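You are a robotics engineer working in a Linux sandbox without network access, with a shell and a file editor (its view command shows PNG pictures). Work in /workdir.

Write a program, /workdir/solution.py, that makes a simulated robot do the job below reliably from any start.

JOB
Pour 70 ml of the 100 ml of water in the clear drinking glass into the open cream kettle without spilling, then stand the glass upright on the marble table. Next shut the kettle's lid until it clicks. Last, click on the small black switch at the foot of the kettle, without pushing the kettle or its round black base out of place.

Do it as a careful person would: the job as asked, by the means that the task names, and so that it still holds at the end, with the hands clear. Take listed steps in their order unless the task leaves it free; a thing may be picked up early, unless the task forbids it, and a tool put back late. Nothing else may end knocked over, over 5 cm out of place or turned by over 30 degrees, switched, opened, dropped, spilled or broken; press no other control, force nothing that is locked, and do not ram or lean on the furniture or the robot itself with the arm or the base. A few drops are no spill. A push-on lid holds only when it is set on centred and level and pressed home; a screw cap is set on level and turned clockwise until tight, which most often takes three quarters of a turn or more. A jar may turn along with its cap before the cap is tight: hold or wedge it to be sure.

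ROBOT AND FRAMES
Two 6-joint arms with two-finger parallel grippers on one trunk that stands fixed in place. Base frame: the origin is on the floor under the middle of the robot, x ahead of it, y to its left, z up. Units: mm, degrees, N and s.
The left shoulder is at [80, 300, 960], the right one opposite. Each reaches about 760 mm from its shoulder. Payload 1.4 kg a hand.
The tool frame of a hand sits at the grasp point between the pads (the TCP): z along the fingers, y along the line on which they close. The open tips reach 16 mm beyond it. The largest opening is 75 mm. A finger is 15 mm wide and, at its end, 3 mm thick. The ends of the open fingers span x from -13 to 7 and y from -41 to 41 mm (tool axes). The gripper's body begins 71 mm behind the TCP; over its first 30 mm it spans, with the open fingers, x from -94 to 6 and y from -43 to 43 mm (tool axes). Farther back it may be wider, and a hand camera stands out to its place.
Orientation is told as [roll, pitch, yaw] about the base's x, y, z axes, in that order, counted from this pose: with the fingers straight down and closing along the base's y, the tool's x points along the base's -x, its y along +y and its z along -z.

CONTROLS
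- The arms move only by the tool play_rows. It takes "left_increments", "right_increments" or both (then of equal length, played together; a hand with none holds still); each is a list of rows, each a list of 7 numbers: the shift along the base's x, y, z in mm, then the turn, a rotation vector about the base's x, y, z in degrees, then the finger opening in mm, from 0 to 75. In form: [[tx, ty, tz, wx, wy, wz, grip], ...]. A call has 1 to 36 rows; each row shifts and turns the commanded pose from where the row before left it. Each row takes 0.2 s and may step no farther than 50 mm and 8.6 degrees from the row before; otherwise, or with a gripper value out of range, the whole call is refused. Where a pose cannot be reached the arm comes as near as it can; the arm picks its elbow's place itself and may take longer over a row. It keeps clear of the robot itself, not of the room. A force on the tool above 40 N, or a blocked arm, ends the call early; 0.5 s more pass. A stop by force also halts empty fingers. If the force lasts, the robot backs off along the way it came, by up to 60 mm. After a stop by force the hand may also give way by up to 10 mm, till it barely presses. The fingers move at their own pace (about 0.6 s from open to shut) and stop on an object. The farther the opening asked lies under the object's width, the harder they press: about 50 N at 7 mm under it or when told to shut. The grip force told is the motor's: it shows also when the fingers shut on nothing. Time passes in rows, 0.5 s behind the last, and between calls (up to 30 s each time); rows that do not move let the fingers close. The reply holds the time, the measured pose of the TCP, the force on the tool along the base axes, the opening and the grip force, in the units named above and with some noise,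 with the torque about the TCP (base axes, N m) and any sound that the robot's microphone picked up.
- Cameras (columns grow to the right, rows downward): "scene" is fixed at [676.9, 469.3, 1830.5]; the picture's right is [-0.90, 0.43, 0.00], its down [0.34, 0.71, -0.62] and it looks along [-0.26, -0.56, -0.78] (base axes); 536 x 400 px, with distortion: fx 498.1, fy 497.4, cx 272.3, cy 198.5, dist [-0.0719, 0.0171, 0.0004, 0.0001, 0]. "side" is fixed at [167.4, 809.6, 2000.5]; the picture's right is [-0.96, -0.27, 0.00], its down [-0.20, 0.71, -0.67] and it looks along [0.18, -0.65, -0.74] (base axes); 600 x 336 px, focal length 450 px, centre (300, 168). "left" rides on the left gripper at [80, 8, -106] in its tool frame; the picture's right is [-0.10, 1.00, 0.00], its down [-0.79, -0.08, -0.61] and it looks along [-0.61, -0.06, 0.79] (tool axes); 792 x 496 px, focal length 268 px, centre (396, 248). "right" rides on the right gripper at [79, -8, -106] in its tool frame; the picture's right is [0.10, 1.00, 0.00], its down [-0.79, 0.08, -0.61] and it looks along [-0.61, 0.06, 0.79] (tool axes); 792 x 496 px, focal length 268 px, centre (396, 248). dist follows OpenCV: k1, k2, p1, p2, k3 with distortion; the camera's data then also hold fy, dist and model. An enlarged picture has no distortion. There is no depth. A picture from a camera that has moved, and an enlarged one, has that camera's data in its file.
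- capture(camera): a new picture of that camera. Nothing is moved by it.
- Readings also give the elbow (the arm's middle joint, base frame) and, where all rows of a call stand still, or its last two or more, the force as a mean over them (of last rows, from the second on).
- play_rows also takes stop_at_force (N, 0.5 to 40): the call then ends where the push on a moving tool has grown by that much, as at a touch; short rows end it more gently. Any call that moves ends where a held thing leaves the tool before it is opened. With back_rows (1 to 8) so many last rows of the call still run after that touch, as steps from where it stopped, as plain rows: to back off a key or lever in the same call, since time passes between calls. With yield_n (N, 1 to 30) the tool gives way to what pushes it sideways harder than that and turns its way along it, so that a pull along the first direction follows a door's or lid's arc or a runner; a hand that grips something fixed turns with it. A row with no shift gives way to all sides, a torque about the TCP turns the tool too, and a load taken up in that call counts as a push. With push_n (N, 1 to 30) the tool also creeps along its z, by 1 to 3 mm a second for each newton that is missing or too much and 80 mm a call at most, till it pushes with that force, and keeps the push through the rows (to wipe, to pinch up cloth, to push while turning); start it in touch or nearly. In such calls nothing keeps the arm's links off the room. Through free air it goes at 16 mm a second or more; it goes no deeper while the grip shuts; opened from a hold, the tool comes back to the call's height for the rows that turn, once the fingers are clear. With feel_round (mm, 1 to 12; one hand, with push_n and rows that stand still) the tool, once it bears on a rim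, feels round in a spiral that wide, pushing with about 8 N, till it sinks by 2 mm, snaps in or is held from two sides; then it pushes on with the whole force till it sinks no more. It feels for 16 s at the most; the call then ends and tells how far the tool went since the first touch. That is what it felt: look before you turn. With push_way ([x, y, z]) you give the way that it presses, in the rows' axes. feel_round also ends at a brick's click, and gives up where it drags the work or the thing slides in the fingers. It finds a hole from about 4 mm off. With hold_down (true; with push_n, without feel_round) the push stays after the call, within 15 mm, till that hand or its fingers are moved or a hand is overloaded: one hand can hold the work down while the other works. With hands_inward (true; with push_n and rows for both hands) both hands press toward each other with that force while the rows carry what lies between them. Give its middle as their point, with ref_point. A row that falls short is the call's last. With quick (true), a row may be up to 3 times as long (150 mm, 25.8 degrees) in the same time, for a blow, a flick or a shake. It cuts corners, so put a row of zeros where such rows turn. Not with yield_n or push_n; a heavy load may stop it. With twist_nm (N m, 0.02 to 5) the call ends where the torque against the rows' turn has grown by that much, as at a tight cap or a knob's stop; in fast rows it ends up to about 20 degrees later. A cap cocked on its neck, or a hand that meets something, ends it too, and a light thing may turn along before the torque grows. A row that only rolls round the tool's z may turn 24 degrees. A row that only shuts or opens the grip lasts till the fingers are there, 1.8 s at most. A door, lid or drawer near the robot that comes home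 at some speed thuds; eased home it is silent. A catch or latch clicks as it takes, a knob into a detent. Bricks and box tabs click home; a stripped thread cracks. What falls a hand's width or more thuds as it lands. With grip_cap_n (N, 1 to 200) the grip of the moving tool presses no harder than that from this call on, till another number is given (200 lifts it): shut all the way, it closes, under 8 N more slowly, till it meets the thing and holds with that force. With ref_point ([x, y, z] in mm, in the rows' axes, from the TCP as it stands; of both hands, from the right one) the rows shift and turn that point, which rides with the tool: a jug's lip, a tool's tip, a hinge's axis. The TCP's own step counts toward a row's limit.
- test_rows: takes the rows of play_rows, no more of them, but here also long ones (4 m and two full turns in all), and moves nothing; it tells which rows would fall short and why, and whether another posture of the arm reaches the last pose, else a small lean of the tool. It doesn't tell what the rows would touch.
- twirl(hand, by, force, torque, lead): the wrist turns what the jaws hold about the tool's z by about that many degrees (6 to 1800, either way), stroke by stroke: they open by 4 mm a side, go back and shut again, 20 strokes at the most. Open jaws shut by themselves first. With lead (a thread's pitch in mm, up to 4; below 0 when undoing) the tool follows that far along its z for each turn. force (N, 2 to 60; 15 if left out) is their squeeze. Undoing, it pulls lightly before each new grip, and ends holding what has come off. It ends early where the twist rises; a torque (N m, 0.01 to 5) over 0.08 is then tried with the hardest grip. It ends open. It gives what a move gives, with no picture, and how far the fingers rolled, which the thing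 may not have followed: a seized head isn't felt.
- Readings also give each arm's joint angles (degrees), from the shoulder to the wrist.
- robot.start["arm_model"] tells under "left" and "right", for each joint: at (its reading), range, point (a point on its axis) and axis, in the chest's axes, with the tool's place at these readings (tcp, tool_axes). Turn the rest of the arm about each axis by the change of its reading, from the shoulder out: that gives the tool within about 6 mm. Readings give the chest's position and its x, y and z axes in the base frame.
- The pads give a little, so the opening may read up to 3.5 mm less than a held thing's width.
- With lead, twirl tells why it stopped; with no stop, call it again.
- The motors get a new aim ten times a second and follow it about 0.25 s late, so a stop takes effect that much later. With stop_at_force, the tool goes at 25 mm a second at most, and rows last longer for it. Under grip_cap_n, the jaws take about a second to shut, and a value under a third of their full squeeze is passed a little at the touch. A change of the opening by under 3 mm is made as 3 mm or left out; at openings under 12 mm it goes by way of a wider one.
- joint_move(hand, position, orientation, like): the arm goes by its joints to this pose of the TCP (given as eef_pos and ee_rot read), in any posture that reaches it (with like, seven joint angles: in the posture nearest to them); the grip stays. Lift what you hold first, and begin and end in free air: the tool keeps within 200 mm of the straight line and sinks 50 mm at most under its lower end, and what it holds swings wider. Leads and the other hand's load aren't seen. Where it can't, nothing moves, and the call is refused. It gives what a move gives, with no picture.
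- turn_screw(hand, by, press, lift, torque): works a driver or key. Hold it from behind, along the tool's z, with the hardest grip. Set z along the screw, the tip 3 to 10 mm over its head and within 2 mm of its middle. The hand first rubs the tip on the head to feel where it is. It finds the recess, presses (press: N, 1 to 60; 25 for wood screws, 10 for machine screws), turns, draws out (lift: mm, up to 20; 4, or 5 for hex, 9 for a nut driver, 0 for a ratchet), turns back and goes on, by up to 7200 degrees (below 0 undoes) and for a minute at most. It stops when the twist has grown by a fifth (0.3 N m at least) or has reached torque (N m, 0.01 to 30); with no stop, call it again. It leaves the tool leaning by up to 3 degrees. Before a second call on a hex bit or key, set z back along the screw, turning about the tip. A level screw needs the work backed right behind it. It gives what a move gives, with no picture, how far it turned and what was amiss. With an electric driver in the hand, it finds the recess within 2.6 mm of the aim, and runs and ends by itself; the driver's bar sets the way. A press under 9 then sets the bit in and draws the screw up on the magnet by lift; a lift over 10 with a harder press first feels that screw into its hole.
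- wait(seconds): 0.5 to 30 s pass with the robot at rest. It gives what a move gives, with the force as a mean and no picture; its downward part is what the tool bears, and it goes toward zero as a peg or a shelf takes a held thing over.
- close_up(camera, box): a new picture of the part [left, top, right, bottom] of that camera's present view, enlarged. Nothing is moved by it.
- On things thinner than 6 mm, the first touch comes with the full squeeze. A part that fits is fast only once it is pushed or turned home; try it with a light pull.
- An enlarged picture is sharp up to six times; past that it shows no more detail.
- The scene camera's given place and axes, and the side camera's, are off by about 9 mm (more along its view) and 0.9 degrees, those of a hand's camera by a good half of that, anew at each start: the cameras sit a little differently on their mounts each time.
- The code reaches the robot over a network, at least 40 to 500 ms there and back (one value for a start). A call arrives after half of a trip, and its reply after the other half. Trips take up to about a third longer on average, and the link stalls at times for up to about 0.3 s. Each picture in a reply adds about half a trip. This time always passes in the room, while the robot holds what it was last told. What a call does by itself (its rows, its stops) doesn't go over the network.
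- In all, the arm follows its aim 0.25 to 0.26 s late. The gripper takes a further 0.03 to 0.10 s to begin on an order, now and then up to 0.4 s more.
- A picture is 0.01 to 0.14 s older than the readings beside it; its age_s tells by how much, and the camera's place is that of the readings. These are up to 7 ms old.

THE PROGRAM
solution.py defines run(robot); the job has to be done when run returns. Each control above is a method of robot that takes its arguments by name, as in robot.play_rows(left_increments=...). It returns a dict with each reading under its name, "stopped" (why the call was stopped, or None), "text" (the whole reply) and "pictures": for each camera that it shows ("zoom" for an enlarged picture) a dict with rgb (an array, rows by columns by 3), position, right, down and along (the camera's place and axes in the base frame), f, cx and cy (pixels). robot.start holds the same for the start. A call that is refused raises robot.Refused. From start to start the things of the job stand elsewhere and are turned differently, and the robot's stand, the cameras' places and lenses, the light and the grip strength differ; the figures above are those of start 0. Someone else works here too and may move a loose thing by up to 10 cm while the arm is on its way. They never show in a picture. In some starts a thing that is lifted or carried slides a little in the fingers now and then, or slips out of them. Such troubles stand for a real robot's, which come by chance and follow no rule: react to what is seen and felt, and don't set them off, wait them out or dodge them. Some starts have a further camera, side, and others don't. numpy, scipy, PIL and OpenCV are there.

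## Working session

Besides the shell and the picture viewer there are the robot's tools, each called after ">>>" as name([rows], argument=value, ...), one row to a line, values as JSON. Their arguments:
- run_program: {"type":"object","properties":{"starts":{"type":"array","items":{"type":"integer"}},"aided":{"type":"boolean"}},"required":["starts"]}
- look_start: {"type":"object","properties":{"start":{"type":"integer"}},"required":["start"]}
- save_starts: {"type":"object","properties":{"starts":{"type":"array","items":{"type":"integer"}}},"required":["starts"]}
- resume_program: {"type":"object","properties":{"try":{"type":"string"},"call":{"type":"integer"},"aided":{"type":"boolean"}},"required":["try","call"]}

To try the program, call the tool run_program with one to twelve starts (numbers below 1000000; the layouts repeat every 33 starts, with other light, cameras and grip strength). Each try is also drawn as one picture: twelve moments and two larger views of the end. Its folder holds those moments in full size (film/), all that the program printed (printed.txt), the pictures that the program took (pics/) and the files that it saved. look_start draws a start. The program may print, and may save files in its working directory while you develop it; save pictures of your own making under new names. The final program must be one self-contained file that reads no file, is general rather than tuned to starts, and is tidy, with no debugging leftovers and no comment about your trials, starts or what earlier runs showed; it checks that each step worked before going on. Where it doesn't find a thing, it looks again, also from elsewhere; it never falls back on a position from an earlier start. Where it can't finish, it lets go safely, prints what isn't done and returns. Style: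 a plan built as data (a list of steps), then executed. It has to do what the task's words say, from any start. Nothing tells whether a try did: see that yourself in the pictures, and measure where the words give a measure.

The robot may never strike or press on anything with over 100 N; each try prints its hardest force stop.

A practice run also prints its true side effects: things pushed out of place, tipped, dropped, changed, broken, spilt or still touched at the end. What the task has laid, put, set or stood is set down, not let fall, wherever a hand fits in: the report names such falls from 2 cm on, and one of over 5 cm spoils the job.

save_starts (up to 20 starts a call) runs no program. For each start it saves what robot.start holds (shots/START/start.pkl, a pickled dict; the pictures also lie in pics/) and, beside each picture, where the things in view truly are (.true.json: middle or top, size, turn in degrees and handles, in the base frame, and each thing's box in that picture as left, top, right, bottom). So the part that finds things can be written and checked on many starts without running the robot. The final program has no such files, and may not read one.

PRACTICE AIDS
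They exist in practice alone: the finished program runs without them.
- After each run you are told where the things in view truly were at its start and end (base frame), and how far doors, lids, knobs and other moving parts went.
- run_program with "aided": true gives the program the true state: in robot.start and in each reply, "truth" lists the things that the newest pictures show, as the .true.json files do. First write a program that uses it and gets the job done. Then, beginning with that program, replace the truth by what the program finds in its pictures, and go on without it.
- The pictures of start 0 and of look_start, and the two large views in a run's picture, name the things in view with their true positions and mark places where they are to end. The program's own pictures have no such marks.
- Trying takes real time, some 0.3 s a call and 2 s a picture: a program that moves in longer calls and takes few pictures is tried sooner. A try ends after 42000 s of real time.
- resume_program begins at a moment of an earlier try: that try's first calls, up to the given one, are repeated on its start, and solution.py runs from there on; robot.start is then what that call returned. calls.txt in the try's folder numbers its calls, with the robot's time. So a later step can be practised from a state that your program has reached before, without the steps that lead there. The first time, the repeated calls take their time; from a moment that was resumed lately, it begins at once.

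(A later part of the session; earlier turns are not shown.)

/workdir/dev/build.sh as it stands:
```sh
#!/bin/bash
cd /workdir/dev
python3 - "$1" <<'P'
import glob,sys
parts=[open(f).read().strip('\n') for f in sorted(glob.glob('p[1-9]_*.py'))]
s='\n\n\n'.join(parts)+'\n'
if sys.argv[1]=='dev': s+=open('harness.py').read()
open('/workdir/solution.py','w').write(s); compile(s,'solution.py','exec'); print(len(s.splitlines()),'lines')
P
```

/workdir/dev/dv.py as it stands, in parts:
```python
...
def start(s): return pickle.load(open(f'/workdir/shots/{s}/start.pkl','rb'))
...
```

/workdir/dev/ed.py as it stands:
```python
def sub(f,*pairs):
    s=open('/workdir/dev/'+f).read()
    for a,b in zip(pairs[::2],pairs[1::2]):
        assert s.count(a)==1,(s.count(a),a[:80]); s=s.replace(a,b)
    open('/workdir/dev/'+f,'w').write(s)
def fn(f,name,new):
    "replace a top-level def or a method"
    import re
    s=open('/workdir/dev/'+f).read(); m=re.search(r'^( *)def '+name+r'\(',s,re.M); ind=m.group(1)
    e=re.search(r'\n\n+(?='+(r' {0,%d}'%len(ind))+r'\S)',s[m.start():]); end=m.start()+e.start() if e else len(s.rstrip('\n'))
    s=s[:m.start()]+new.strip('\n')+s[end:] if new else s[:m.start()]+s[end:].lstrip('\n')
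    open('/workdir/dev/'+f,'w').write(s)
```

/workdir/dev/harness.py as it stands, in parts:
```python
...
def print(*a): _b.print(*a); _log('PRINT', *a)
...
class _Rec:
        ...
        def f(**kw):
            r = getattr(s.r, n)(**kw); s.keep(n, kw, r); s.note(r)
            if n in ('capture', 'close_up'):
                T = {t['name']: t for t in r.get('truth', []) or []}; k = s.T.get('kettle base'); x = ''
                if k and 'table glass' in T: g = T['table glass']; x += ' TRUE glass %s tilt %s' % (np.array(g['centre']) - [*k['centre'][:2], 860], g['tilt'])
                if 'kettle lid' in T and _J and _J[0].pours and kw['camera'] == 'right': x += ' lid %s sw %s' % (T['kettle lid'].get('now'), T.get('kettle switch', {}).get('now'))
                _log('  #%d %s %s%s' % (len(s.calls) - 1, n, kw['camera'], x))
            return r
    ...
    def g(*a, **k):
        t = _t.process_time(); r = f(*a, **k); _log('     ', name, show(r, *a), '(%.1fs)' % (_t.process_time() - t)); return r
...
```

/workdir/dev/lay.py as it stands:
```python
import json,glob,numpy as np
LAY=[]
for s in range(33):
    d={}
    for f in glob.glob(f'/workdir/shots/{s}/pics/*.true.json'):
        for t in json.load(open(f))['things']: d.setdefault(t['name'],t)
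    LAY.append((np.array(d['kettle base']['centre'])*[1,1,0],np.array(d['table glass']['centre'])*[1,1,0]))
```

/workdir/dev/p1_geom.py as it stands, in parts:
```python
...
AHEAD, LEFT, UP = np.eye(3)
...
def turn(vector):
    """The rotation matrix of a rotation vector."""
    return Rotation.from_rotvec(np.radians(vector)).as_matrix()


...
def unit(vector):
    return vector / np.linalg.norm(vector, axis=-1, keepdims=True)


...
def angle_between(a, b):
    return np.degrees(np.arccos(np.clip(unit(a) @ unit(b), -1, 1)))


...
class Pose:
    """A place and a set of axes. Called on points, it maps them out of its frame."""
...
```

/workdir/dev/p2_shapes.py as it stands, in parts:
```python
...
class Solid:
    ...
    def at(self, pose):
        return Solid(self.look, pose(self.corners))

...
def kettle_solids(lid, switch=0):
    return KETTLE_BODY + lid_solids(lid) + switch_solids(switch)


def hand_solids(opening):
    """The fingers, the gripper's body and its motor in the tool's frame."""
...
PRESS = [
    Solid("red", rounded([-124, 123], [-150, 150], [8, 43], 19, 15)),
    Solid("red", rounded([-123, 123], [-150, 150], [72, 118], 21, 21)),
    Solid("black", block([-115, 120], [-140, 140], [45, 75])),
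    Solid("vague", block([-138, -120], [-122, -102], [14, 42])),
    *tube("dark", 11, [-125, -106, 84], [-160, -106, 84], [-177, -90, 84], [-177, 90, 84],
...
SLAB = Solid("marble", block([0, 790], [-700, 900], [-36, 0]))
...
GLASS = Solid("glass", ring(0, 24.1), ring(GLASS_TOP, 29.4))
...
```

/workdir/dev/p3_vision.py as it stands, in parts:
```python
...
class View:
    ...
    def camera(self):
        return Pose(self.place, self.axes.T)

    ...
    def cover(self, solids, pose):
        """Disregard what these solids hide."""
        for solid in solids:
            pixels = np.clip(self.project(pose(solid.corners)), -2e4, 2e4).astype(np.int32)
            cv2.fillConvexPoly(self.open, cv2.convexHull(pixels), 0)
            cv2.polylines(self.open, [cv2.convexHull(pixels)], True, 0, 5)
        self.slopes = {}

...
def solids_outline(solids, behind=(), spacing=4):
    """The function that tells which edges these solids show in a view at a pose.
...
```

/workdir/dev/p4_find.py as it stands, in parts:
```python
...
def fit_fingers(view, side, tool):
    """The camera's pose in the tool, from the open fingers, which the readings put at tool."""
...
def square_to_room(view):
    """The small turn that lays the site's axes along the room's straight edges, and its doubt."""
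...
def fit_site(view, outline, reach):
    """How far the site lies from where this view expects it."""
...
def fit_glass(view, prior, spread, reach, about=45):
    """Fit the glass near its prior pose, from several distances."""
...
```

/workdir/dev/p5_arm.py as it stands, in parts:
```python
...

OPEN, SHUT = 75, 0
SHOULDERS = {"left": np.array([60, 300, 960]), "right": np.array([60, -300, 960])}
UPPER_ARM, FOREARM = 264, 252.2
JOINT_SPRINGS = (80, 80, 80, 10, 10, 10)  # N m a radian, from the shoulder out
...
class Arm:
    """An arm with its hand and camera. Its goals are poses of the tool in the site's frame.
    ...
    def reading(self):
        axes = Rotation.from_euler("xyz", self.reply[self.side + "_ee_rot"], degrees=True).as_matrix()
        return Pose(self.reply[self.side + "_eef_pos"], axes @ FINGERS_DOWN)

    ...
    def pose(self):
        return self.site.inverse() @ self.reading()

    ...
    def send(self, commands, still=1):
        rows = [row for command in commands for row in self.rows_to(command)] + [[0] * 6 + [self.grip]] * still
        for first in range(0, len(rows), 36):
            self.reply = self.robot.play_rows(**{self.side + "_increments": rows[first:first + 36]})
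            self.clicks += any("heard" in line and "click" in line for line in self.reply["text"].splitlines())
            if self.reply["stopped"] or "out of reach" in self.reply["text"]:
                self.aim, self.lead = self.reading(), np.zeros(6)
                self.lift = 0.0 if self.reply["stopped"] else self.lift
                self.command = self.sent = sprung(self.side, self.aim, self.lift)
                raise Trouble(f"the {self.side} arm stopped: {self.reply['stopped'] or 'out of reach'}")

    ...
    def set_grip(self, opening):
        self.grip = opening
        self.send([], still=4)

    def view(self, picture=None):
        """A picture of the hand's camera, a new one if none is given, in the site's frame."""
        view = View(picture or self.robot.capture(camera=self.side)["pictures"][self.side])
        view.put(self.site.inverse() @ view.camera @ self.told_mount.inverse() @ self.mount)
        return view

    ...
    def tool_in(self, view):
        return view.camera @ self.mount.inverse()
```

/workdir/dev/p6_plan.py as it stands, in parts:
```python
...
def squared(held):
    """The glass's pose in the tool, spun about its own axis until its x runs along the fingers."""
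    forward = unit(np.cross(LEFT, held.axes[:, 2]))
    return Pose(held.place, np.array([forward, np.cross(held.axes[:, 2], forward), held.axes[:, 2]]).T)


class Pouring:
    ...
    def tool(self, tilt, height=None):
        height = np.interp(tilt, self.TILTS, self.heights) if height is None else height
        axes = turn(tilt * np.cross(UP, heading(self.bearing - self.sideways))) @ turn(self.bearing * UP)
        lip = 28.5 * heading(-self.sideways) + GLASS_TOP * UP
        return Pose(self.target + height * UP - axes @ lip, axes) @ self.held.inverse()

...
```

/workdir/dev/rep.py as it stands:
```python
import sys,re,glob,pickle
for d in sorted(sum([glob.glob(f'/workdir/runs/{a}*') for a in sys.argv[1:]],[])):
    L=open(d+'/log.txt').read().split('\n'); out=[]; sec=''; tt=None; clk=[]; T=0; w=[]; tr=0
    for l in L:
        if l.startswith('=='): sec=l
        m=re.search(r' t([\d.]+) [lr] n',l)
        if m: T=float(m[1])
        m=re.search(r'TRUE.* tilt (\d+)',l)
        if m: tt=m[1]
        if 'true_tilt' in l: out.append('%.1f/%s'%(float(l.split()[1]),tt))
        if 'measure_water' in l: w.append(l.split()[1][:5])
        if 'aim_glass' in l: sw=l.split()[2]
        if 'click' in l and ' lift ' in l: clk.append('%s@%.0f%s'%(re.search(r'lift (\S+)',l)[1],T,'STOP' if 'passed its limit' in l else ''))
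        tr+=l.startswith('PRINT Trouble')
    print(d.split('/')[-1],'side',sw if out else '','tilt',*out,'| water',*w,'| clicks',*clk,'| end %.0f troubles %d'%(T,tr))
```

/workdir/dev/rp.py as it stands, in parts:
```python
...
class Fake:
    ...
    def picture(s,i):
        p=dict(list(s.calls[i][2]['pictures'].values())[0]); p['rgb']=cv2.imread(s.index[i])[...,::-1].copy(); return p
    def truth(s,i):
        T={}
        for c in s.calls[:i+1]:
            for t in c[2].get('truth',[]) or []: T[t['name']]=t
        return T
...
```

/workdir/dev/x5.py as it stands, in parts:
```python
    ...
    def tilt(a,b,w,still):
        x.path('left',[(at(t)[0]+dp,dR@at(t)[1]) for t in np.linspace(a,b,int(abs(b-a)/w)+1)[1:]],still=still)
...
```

```bash
cd /workdir/dev; export OPENBLAS_NUM_THREADS=1; cat > t_tilt2.py <<'E'
from rp import *
import re
from lay import LAY
out=[]
for d in sorted(sum([glob.glob(f'/workdir/runs/{a}*') for a in sys.argv[1:]],[])):
    run=d[14:]; L=open(d+'/log.txt').read()
    if 'true_tilt' not in L: continue
    F=Fake(run); arm=Arm(F,'left'); v=arm.view(F.start['pictures']['left']); arm.mount=fit_fingers(v,'left',arm.tool_in(v)).pose
    K=LAY[int(run.split('start')[1])%33][0]; arm.site=Pose(K+[0,0,860])
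    S=L.split('== pour the water')[1].split('== stand')[0]; caps=list(map(int,re.findall(r'#(\d+) capture',S)))
    left=float(re.findall(r'measure_water (\S+)',L.split('== check the water')[1])[0])
    h=re.findall(r'squared held \[([^]]*)\] \[([^]]*)\]',S)[1]; hp,ha=[np.array(x.split(),float) for x in h]
    held=squared(Pose(hp,np.c_[ha,ha,unit(ha)])); rec=[]
    for k,i in enumerate(caps):
        arm.reply=F.calls[i-1][2]
        if k<2: 
            v=arm.view(F.picture(i)); v.cover(hand_solids(51)+[GLASS.at(held)],arm.tool_in(v)); m=fit_site(v,solids_outline(kettle_solids(82)+[q.at(Pose([55,356,0])) for q in PRESS],[SLAB.at(Pose([-157,0,0]))]),36 if k==0 else 12); arm.site=arm.site@m.pose; continue
        v=arm.view(F.picture(i)); tool=arm.tool_in(v); v.cover(hand_solids(51)+[GLASS.at(held)],tool); spin,doubt=square_to_room(v)
        m=fit_site(v,solids_outline(kettle_solids(82)+[q.at(Pose([55,356,0])) for q in PRESS],[SLAB.at(Pose([-157,0,0]))]),3)
        c=arm.view(F.picture(i+1)); c.cover(hand_solids(75)[2:],arm.tool_in(c)); g=fit_glass(c,tool@held,[3,3,3,2,2,2],4)
        rec.append(dict(i=i,cam=(c.camera.place,c.camera.axes),tool=(tool.place,tool.axes),g=(g.pose.place,g.pose.axes),held=(held.place,held.axes),up=m.pose.axes[:,2],room=turn(spin)[:,2],base=arm.site.axes[2],read=arm.reading().axes,true=F.truth(i)['table glass']['tilt'],t=arm.reply['clock']))
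    out.append((run,left,rec))
pickle.dump(out,open('/tmp/tilt.pkl','wb'))
E
python3 t_tilt2.py 012 013 014 015; cat > t_tilt3.py <<'E'
from dv import *
D=pickle.load(open('/tmp/tilt.pkl','rb')); E={}
for run,left,rec in D:
    r=rec[-1]; g=r['g'][1][:,2]; T=r['tool'][1]; h=T@r['held'][1][:,2]; inhand=T.T@g; sym=T@unit(inhand*[1,0,1])
    e=dict(true=r['true'],now=angle_between(g,r['up']),room=angle_between(g,r['room']),held=angle_between(h,r['up']),sym=angle_between(sym,r['up']),symroom=angle_between(sym,r['room']),site=angle_between(g,UP),symsite=angle_between(sym,UP),base=angle_between(sym,r['base']),mix=angle_between(g+h+sym,r['up']))
    for k,v in e.items(): E.setdefault(k,[]).append((v,left,r['true']))
for k,v in E.items():
    v=np.array(v); res=v[:,1]+2.7*v[:,0]; print(k,'bias to true %.2f sd %.2f | ml sd %.2f range %.1f %.1f'%((v[:,0]-v[:,2]).mean(),(v[:,0]-v[:,2]).std(),res.std(),(res-res.mean()).min(),(res-res.mean()).max()))
E
python3 t_tilt3.py
```

```text
true bias to true 0.00 sd 0.00 | ml sd 1.87 range -2.7 3.0
now bias to true -0.41 sd 0.83 | ml sd 2.75 range -4.6 7.4
room bias to true -0.26 sd 0.78 | ml sd 2.72 range -4.6 7.1
held bias to true -0.59 sd 0.81 | ml sd 2.23 range -4.5 3.7
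sym bias to true -0.25 sd 1.21 | ml sd 3.96 range -9.8 8.5
symroom bias to true -0.10 sd 1.15 | ml sd 3.88 range -9.4 8.5
site bias to true -0.22 sd 0.79 | ml sd 2.84 range -4.3 9.4
symsite bias to true -0.07 sd 1.20 | ml sd 4.04 range -8.7 8.6
base bias to true -0.51 sd 2.48 | ml sd 7.25 range -12.4 16.8
mix bias to true -0.42 sd 0.77 | ml sd 2.63 range -5.8 4.8
```

```bash
cd /workdir/runs; for d in 014_start86 015_start120 015_start121 015_start122; do echo $d; awk '/== take the glass/{f=1} /== check the water/{f=0} f' $d/log.txt | awk '/ l n/{last=$0} /close_up/{t=$0} /fit_glass/{if (last !~ /open 7/) {match(last,/t[0-9.]+/); T=substr(last,RSTART,RLENGTH); match(last,/open [0-9.]+/); o=substr(last,RSTART,RLENGTH); sub(/.*TRUE glass/,"",t); x=$0; sub(/ moved.*/,"",x); sub(/ *fit_glass/,"",x); print "  ",T,o,"TRUE",t,"| fit",x}} / n10 .*lift 0.0 open 5/{x=$0; sub(/ miss.*/,"",x); print "   down",x}'; done; cd ../dev; python3 - <<'E'
import pickle,glob
for d in sorted(glob.glob('/workdir/runs/01[45]_*')):
    C=pickle.load(open(d+'/calls.pkl','rb')); f=[r['left_grasp_force'] for n,k,r in C if 45<r.get('left_opening',0)<54.5]
    print(d.split('start')[1],f[len(f)//2] if f else None,end=' | ')
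E
```

```text
014_start86
   t40.0 open 50.7 TRUE  [-71. 118. 278.] tilt 2 | fit  0.91 n174 centre [-69.1 117.6 276.9] lean 1.1
   t46.4 open 50.0 TRUE  [ -4.  47. 289.] tilt 29 | fit  0.84 n170 centre [ -3.9  45.  289. ] lean 28.2
   t54.0 open 49.6 TRUE  [ -1.  54. 275.] tilt 71 | fit  0.80 n174 centre [  0.9  54.  273.4] lean 70.7
   t56.2 open 49.6 TRUE  [  0.  55. 275.] tilt 72 | fit  0.79 n173 centre [  1.1  54.  273.5] lean 71.5
   t71.4 open 48.3 TRUE  [-99. 125. 120.] tilt 4 | fit  0.84 n155 centre [-99.6 125.7 119.2] lean 2.2
015_start120
   t85.6 open 53.4 TRUE  [-39.  95. 261.] tilt 2 | fit  0.82 n181 centre [-39.6  94.  260.7] lean 1.9
   t93.6 open 53.4 TRUE  [  2.  43. 278.] tilt 30 | fit  0.86 n182 centre [  2.6  41.5 277.4] lean 28.8
   t100.8 open 53.4 TRUE  [  3.  51. 275.] tilt 71 | fit  0.79 n182 centre [  3.3  49.8 274.2] lean 70.0
   t103.8 open 53.4 TRUE  [  3.  49. 278.] tilt 74 | fit  0.81 n183 centre [  3.5  48.8 276.5] lean 73.0
   t121.2 open 53.4 TRUE  [-110.  139.  117.] tilt 3 | fit  0.84 n163 centre [-97.4 139.5 126.9] lean 1.7
   down   #74 t130.7 l n10 at [-114.1  133.7   28.5]
015_start121
   t67.8 open 50.8 TRUE  [-31. 105. 260.] tilt 4 | fit  0.85 n173 centre [-32.6 102.1 259.8] lean 3.1
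   t73.9 open 50.8 TRUE  [  2.  48. 276.] tilt 28 | fit  0.78 n176 centre [  6.8  40.6 274.8] lean 26.7
   t81.6 open 50.8 TRUE  [ -5.  52. 283.] tilt 71 | fit  0.69 n187 centre [ -3.1  48.6 280. ] lean 72.5
   t83.8 open 50.8 TRUE  [ -5.  52. 282.] tilt 72 | fit  0.70 n186 centre [ -2.6  49.2 279.2] lean 73.0
   t86.0 open 50.8 TRUE  [ -5.  52. 283.] tilt 72 | fit  0.73 n187 centre [ -7.2  50.5 283.3] lean 73.2
   t101.3 open 50.8 TRUE  [-117.  143.  119.] tilt 4 | fit  0.75 n185 centre [-111.6  142.4  118. ] lean 2.9
   down   #70 t110.5 l n10 at [-116.7  135.    21.8]
015_start122
   t78.7 open 51.8 TRUE  [-42. 104. 269.] tilt 4 | fit  0.81 n188 centre [-44.8 102.  268.5] lean 4.0
   t85.6 open 50.4 TRUE  [  1.  48. 285.] tilt 30 | fit  0.81 n165 centre [ -0.7  45.2 284.6] lean 30.4
   t92.8 open 50.3 TRUE  [ -1.  51. 282.] tilt 70 | fit  0.77 n174 centre [ -4.1  49.6 281.1] lean 69.0
   t95.7 open 50.3 TRUE  [  0.  51. 282.] tilt 74 | fit  0.76 n175 centre [ -3.3  48.9 281.5] lean 73.5
   t112.3 open 49.2 TRUE  [-100.  140.  124.] tilt 4 | fit  0.85 n164 centre [-101.1  141.2  122.1] lean 2.7
71 54.4 | 73 56.9 | 74 51.6 | 86 52.4 | 93 54.5 | 97 59.2 | 101 50.1 | 102 50.6 | 105 55.9 | 108 48.7 | 111 56.1 | 112 None | 117 50.8 | 120 58.0 | 121 54.7 | 122 46.2 | 
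```

```bash
cd /workdir/dev; python3 - <<'E'
import pickle,glob
for d in sorted(glob.glob('/workdir/runs/01[2345]_*')):
    C=pickle.load(open(d+'/calls.pkl','rb')); o=''; p=None; t0=0
    for n,k,r in C:
        if 'left_opening' not in r or n not in('play_rows','wait'): continue
        w=r['left_opening']
        if 40<w<64:
            if p is None: o+=' | %.1f'%w; t0=r['clock']
            elif abs(w-p)>.25: o+=' %.1f@%.0f(n%d)'%(w,r['clock']-t0,len(k.get('left_increments',[])))
            if p is None or abs(w-p)>.25: p=w
        else: p=None
    print(d[14:].replace('_start','/'),o)
E
```

```text
012/28  | 55.8 | 51.3
013/66  | 56.3 | 52.1 51.7@48(n12)
013/67  | 52.7 52.4@28(n3)
013/68  | 57.1 | 52.1 50.8@3(n9) 50.2@38(n9)
013/70  | 57.3 | 52.8 52.5@52(n12)
013/71  | 51.8 51.4@22(n15)
013/74  | 51.0 50.7@20(n2)
014/71  | 51.1
014/73  | 53.1 52.8@21(n15)
014/74  | 51.0
014/86  | 50.7 50.0@15(n21) 49.6@22(n15) 49.0@30(n15) 48.3@40(n24) 47.9@44(n7)
014/93  | 51.4 51.0@10(n23) 50.6@58(n7)
014/97  | 52.4
015/101  | 57.0 | 50.8 50.0@34(n16)
015/102  | 56.0 | 51.1 50.7@10(n15) 49.8@24(n15)
015/105  | 56.7 | 53.0
015/108  | 57.5 | 53.7 53.2@9(n15) 52.9@49(n12)
015/111  | 52.3 51.9@2(n9) 50.7@9(n16) 50.3@33(n9)
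015/112 
015/117  | 57.5 58.8@6(n4) | 50.8 50.5@46(n7)
015/120  | 56.4 56.1@14(n12) | 53.4
015/121  | 55.8 | 50.8 50.2@46(n7)
015/122  | 54.7 | 51.8 50.4@16(n19) 49.2@43(n21)
```

```bash
cd /workdir/dev; export OPENBLAS_NUM_THREADS=1; awk '/== move the glass/{f=1} /== take the glass/{f=0} f' ../runs/015_start117/log.txt | grep -E "open 5|TRUE|squared" | cut -c1-135 | sed -n '5,16p'; python3 - <<'E'
from ed import *
sub('p5_arm.py','''OPEN, SHUT = 75, 0
''','''OPEN, SHUT = 75, 0
SQUEEZE = 22  # N; a harder grip drives the tapered glass up out of the fingers
''','''self.robot.play_rows(**{self.side + "_increments": rows[first:first + 36]})''',
'''self.robot.play_rows(**{self.side + "_increments": rows[first:first + 36]},
                                              grip_cap_n=SQUEEZE)''',
'''self.send([], still=4)''','''self.send([], still=6)''')
E
cat > creep.py <<'E'
import pickle,glob,sys
for d in sorted(sum([glob.glob(f'/workdir/runs/{a}*') for a in sys.argv[1:]],[])):
    C=pickle.load(open(d+'/calls.pkl','rb')); o=''; p=None; t0=0
    for n,k,r in C:
        if 'left_opening' not in r or n not in('play_rows','wait'): continue
        w=r['left_opening']
        if 40<w<64:
            if p is None: o+=' | F%.0f %.1f'%(r['left_grasp_force'],w); t0=r['clock']
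            elif abs(w-p)>.25: o+=' %.1f@%.0f'%(w,r['clock']-t0)
            if p is None or abs(w-p)>.25: p=w
        else: p=None
    print(d[14:].replace('_start','/'),o)
E
./build.sh dev
```

```text
      squared held [57.4 -0.  25.1] [-51.9   0.1 -24.2] (0.0s)
  #21 t26.8 l n0 at [-54.5 140.3  63.9] miss [ 3.4 -0.5  1.8  0.  -0.1 -0.3] lift 0.0 open 57.5 F [-2.   0.7  0.8]  
  #22 t29.2 l n8 at [-57.5 141.7  68.1] miss [ 0.1  1.3 -8.9  0.8  1.3 -0. ] lift 2.2 open 57.5 F [ 0.5  1.  -5.2]  
  #23 t30.2 l n1 at [-56.4 139.8  79.6] miss [ 1.5 -1.1  2.5 -0.1 -0.5 -0.2] lift 2.2 open 57.5 F [ 3.7 -2.4 -3.5]  
  #24 t32.6 l n3 at [-98.6 136.2  86.3] miss [ 5.   0.9  8.6 -0.9 -2.1  0.6] lift 2.2 open 58.8 F [ 4.7 -2.9  0. ]  
  #25 capture left TRUE glass [-91. 138.  47.] tilt 5
  #26 close_up left TRUE glass [-91. 138.  47.] tilt 5
      squared held [61.5  2.  37.2] [-49.6  -1.7 -28.7] (0.0s)
  #27 t35.9 l n3 at [-105.2  135.2   84.2] miss [ 1.1  1.   0.4  0.1 -0.6  0.4] lift 2.2 open 58.8 F [ 0.3 -1.  -2.9]  
  #28 t38.9 l n10 at [-102.6  133.3   81.7] miss [ 4.3 -1.7 17.7 -0.2 -2.8  0.5] lift 0.0 open 58.8 F [-0.9 -1.9  6.6]  
  #29 t39.9 l n1 at [-106.   134.2   83.3] miss [ 0.4 -0.1  1.6  0.1 -1.2  0.3] lift 0.0 open 58.8 F [-1.5  1.4 -0.2]  
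  #33 capture left TRUE glass [-108.  132.   45.] tilt 0
1416 lines
```

>>> run_program(starts=[86,122,112,117], aided=true)

```text
start 86: the program ran to its end; ended at 170 s after 107 calls; force stops 0; side effects: none; picture: runs/016_start86/film.png
truly, at the start (base frame, mm): table glass middle [553.0, 167.0, 905.0], turned -94.0 degrees; kettle middle [680.0, -63.0, 974.0], turned -90.0 degrees; marble table top [950.0, 200.0, 860.0], turned 90.0 degrees; kettle lid middle [681.0, -85.0, 1132.0], turned to 82.0 degrees (shut 0.0, open 82.0); kettle switch middle [583.0, -87.0, 898.0], turned to 0.0 degrees (shut 0.0, open 14.0); kettle base middle [680.0, -32.0, 871.0], turned -90.0 degrees; toaster browning dial middle [562.0, -430.0, 898.0], turned to 100.0 degrees (shut 0.0, open 250.0); toaster lever middle [671.0, -400.0, 986.0], slid to -0.0 (shut 0.0, open 76.0); sandwich press plate middle [713.0, 320.0, 953.0], turned to -0.0 degrees (shut 0.0, open 100.0); toaster middle [702.0, -400.0, 955.0], turned -90.0 degrees; sandwich press middle [736.0, 320.0, 894.0], turned -90.0 degrees
truly, at the end (base frame, mm): table glass middle [576.0, 99.0, 905.0], turned -102.0 degrees; kettle middle [680.0, -63.0, 974.0], turned -90.0 degrees; marble table top [950.0, 200.0, 860.0], turned 90.0 degrees; kettle lid middle [681.0, -35.0, 1075.0], turned to -0.0 degrees (shut 0.0, open 82.0); kettle switch middle [584.0, -87.0, 889.0], turned to 14.0 degrees (shut 0.0, open 14.0); kettle base middle [680.0, -32.0, 871.0], turned -90.0 degrees; toaster cancel button middle [565.0, -370.0, 898.0], slid to -0.0 (shut 0.0, open 2.0); toaster browning dial middle [562.0, -430.0, 898.0], turned to 100.0 degrees (shut 0.0, open 250.0); sandwich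 press switch middle [599.0, 210.0, 888.0], turned to -7.0 degrees (shut -7.0, open 7.0); toaster lever middle [671.0, -400.0, 986.0], slid to -0.0 (shut 0.0, open 76.0); sandwich press plate middle [713.0, 320.0, 953.0], turned to -0.0 degrees (shut 0.0, open 100.0); toaster middle [702.0, -400.0, 955.0], turned -90.0 degrees; sandwich press middle [736.0, 320.0, 894.0], turned -90.0 degrees
truly, parts that move: kettle lid turns from 0 (shut) to 82 (open) degrees: 82 at the start, -0 to 82 on the way, -0 at the end; kettle switch turns from 0 (shut) to 14 (open) degrees: 0 at the start, 0 to 14 on the way, 14 at the end; toaster browning dial turns from 0 (shut) to 250 (open) degrees: 100 at the start, 100 to 100 on the way, 100 at the end; toaster lever slides from 0 (shut) to 76 (open) mm: -0 at the start, -0 to -0 on the way, -0 at the end; sandwich press plate turns from 0 (shut) to 100 (open) degrees: -0 at the start, -0 to -0 on the way, -0 at the end; toaster cancel button slides from 0 (shut) to 2 (open) mm: -0 at the start, -0 to -0 on the way, -0 at the end; sandwich press switch turns from -7 (shut) to 7 (open) degrees: -7 at the start, -7 to -7 on the way, -7 at the end
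Poured 64 ml; 36 ml are left in the glass.
Done: the water is in the kettle, the lid is latched and the switch is on.

start 122: the program ran to its end; ended at 229 s after 139 calls; force stops 1, the hardest at 40 N; side effects: none; picture: runs/016_start122/film.png
truly, at the start (base frame, mm): table glass middle [595.0, 156.0, 905.0], turned -175.0 degrees; kettle middle [630.0, -13.0, 974.0], turned -90.0 degrees; marble table top [900.0, 250.0, 860.0], turned 90.0 degrees; kettle lid middle [631.0, -35.0, 1132.0], turned to 82.0 degrees (shut 0.0, open 82.0); kettle switch middle [533.0, -37.0, 898.0], turned to 0.0 degrees (shut 0.0, open 14.0); kettle base middle [630.0, 18.0, 871.0], turned -90.0 degrees; toaster browning dial middle [512.0, -380.0, 898.0], turned to 100.0 degrees (shut 0.0, open 250.0); sandwich press switch middle [549.0, 260.0, 888.0], turned to -7.0 degrees (shut -7.0, open 7.0); toaster lever middle [621.0, -350.0, 986.0], slid to -0.0 (shut 0.0, open 76.0); toaster middle [652.0, -350.0, 955.0], turned -90.0 degrees; sandwich press plate middle [663.0, 370.0, 953.0], turned to -0.0 degrees (shut 0.0, open 100.0); sandwich press middle [686.0, 370.0, 894.0], turned -90.0 degrees
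truly, at the end (base frame, mm): table glass middle [519.0, 155.0, 905.0], turned -175.0 degrees; kettle middle [630.0, -13.0, 974.0], turned -90.0 degrees; marble table top [900.0, 250.0, 860.0], turned 90.0 degrees; kettle lid middle [631.0, 15.0, 1075.0], turned to -0.0 degrees (shut 0.0, open 82.0); kettle switch middle [534.0, -37.0, 889.0], turned to 14.0 degrees (shut 0.0, open 14.0); kettle base middle [630.0, 18.0, 871.0], turned -90.0 degrees; toaster cancel button middle [515.0, -320.0, 898.0], slid to -0.0 (shut 0.0, open 2.0); toaster browning dial middle [512.0, -380.0, 898.0], turned to 100.0 degrees (shut 0.0, open 250.0); sandwich press switch middle [549.0, 260.0, 888.0], turned to -7.0 degrees (shut -7.0, open 7.0); toaster lever middle [621.0, -350.0, 986.0], slid to -0.0 (shut 0.0, open 76.0); toaster middle [652.0, -350.0, 955.0], turned -90.0 degrees; sandwich press plate middle [663.0, 370.0, 953.0], turned to -0.0 degrees (shut 0.0, open 100.0); sandwich press middle [686.0, 370.0, 894.0], turned -90.0 degrees
truly, parts that move: kettle lid turns from 0 (shut) to 82 (open) degrees: 82 at the start, -0 to 82 on the way, -0 at the end; kettle switch turns from 0 (shut) to 14 (open) degrees: 0 at the start, 0 to 14 on the way, 14 at the end; toaster browning dial turns from 0 (shut) to 250 (open) degrees: 100 at the start, 100 to 100 on the way, 100 at the end; sandwich press switch turns from -7 (shut) to 7 (open) degrees: -7 at the start, -7 to -7 on the way, -7 at the end; toaster lever slides from 0 (shut) to 76 (open) mm: -0 at the start, -0 to -0 on the way, -0 at the end; sandwich press plate turns from 0 (shut) to 100 (open) degrees: -0 at the start, -0 to -0 on the way, -0 at the end; toaster cancel button slides from 0 (shut) to 2 (open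) mm: -0 at the start, -0 to -0 on the way, -0 at the end
Poured 73 ml; 28 ml are left in the glass.
Done: the water is in the kettle, the lid is latched and the switch is on.

start 112: the program ran to its end; ended at 178 s after 101 calls; force stops 0; side effects: none; picture: runs/016_start112/film.png
truly, at the start (base frame, mm): table glass middle [554.0, 64.0, 905.0], turned 82.0 degrees; kettle middle [630.0, -113.0, 974.0], turned -90.0 degrees; marble table top [900.0, 150.0, 860.0], turned 90.0 degrees; kettle lid middle [631.0, -135.0, 1132.0], turned to 82.0 degrees (shut 0.0, open 82.0); kettle switch middle [533.0, -137.0, 898.0], turned to 0.0 degrees (shut 0.0, open 14.0); kettle base middle [630.0, -82.0, 871.0], turned -90.0 degrees; toaster browning dial middle [512.0, -480.0, 898.0], turned to 100.0 degrees (shut 0.0, open 250.0); sandwich press switch middle [549.0, 160.0, 888.0], turned to -7.0 degrees (shut -7.0, open 7.0); toaster lever middle [621.0, -450.0, 986.0], slid to -0.0 (shut 0.0, open 76.0); toaster middle [652.0, -450.0, 955.0], turned -90.0 degrees; sandwich press plate middle [663.0, 270.0, 953.0], turned to -0.0 degrees (shut 0.0, open 100.0); sandwich press middle [686.0, 270.0, 894.0], turned -90.0 degrees
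truly, at the end (base frame, mm): table glass middle [528.0, 54.0, 905.0], turned 81.0 degrees; kettle middle [630.0, -113.0, 974.0], turned -90.0 degrees; marble table top [900.0, 150.0, 860.0], turned 90.0 degrees; kettle lid middle [631.0, -85.0, 1075.0], turned to -0.0 degrees (shut 0.0, open 82.0); kettle switch middle [534.0, -137.0, 889.0], turned to 14.0 degrees (shut 0.0, open 14.0); kettle base middle [630.0, -82.0, 871.0], turned -90.0 degrees; toaster cancel button middle [515.0, -420.0, 898.0], slid to -0.0 (shut 0.0, open 2.0); toaster browning dial middle [512.0, -480.0, 898.0], turned to 100.0 degrees (shut 0.0, open 250.0); sandwich press switch middle [549.0, 160.0, 888.0], turned to -7.0 degrees (shut -7.0, open 7.0); toaster lever middle [621.0, -450.0, 986.0], slid to -0.0 (shut 0.0, open 76.0); sandwich press plate middle [663.0, 270.0, 953.0], turned to -0.0 degrees (shut 0.0, open 100.0); toaster middle [652.0, -450.0, 955.0], turned -90.0 degrees; sandwich press middle [686.0, 270.0, 894.0], turned -90.0 degrees
truly, parts that move: kettle lid turns from 0 (shut) to 82 (open) degrees: 82 at the start, -0 to 82 on the way, -0 at the end; kettle switch turns from 0 (shut) to 14 (open) degrees: 0 at the start, 0 to 14 on the way, 14 at the end; toaster browning dial turns from 0 (shut) to 250 (open) degrees: 100 at the start, 100 to 100 on the way, 100 at the end; sandwich press switch turns from -7 (shut) to 7 (open) degrees: -7 at the start, -7 to -7 on the way, -7 at the end; toaster lever slides from 0 (shut) to 76 (open) mm: -0 at the start, -0 to -0 on the way, -0 at the end; sandwich press plate turns from 0 (shut) to 100 (open) degrees: -0 at the start, -0 to -0 on the way, -0 at the end; toaster cancel button slides from 0 (shut) to 2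 (open) mm: -0 at the start, -0 to -0 on the way, -0 at the end
Poured 69 ml; 32 ml are left in the glass.
Done: the water is in the kettle, the lid is latched and the switch is on.

start 117: the program ran to its end; ended at 202 s after 132 calls; force stops 0; side effects: none; picture: runs/016_start117/film.png
truly, at the start (base frame, mm): table glass middle [573.0, 59.0, 905.0], turned 173.0 degrees; kettle middle [630.0, -113.0, 974.0], turned -90.0 degrees; marble table top [900.0, 150.0, 860.0], turned 90.0 degrees; kettle lid middle [631.0, -135.0, 1132.0], turned to 82.0 degrees (shut 0.0, open 82.0); kettle switch middle [533.0, -137.0, 898.0], turned to 0.0 degrees (shut 0.0, open 14.0); kettle base middle [630.0, -82.0, 871.0], turned -90.0 degrees; toaster browning dial middle [512.0, -480.0, 898.0], turned to 100.0 degrees (shut 0.0, open 250.0); toaster lever middle [621.0, -450.0, 986.0], slid to -0.0 (shut 0.0, open 76.0); toaster middle [652.0, -450.0, 955.0], turned -90.0 degrees; sandwich press plate middle [663.0, 270.0, 953.0], turned to -0.0 degrees (shut 0.0, open 100.0); sandwich press middle [686.0, 270.0, 894.0], turned -90.0 degrees
truly, at the end (base frame, mm): table glass middle [519.0, 63.0, 905.0], turned 177.0 degrees; kettle middle [630.0, -113.0, 974.0], turned -90.0 degrees; marble table top [900.0, 150.0, 860.0], turned 90.0 degrees; kettle lid middle [631.0, -85.0, 1075.0], turned to -0.0 degrees (shut 0.0, open 82.0); kettle switch middle [534.0, -137.0, 889.0], turned to 14.0 degrees (shut 0.0, open 14.0); kettle base middle [630.0, -82.0, 871.0], turned -90.0 degrees; toaster cancel button middle [515.0, -420.0, 898.0], slid to -0.0 (shut 0.0, open 2.0); toaster browning dial middle [512.0, -480.0, 898.0],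 turned to 100.0 degrees (shut 0.0, open 250.0); sandwich press switch middle [549.0, 160.0, 888.0], turned to -7.0 degrees (shut -7.0, open 7.0); toaster lever middle [621.0, -450.0, 986.0], slid to -0.0 (shut 0.0, open 76.0); sandwich press plate middle [663.0, 270.0, 953.0], turned to -0.0 degrees (shut 0.0, open 100.0); toaster middle [652.0, -450.0, 955.0], turned -90.0 degrees; sandwich press middle [686.0, 270.0, 894.0], turned -90.0 degrees
truly, parts that move: kettle lid turns from 0 (shut) to 82 (open) degrees: 82 at the start, -0 to 82 on the way, -0 at the end; kettle switch turns from 0 (shut) to 14 (open) degrees: 0 at the start, 0 to 14 on the way, 14 at the end; toaster browning dial turns from 0 (shut) to 250 (open) degrees: 100 at the start, 100 to 100 on the way, 100 at the end; toaster lever slides from 0 (shut) to 76 (open) mm: -0 at the start, -0 to -0 on the way, -0 at the end; sandwich press plate turns from 0 (shut) to 100 (open) degrees: -0 at the start, -0 to -0 on the way, -0 at the end; sandwich press switch turns from -7 (shut) to 7 (open) degrees: -7 at the start, -7 to -7 on the way, -7 at the end; toaster cancel button slides from 0 (shut) to 2 (open) mm: -0 at the start, -0 to -0 on the way, -0 at the end
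Poured 71 ml; 30 ml are left in the glass.
Done: the water is in the kettle, the lid is latched and the switch is on.
```

```bash
cd /workdir/dev; export OPENBLAS_NUM_THREADS=1; python3 creep.py 016; python3 rep.py 016; wc -l p*.py harness.py; ls /workdir/runs | tail -8
```

```text
016/112  | F22 52.9 52.5@50 | F0 42.9
016/117  | F21 57.8 57.5@13 | F20 51.8 51.5@2 51.0@40 | F0 42.8
016/122  | F0 40.1 | F19 54.9 56.8@4 | F22 53.0 52.6@25 | F0 50.9
016/86  | F21 50.7 53.7@9 53.4@34 52.7@37 | F0 42.5
016_start112 side 72 tilt 71.2/71 72.4/73 | water 100.6 31.95 | clicks -7.5@126 -4.5@157 | end 178 troubles 0
016_start117 side 75 tilt 70.6/71 73.0/73 | water 100.1 100.1 29.50 | clicks -14.5@156 -2.5@183 | end 202 troubles 0
016_start122 side 78 tilt 68.9/69 75.1/73 | water 100.6 100.6 27.77 | clicks -11.0@177 0.0@210STOP | end 229 troubles 0
016_start86 side 78 tilt 72.0/71 73.1/72 | water 100.6 36.19 | clicks -14.5@124 -4.5@151 | end 170 troubles 0
  101 p1_geom.py
  175 p2_shapes.py
  225 p3_vision.py
  136 p4_find.py
  142 p5_arm.py
  108 p6_plan.py
  466 p7_job.py
   59 plan0.py
   25 plan1.py
   59 harness.py
 1496 total
015_start117
015_start120
015_start121
015_start122
016_start112
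016_start117
016_start122
016_start86
```

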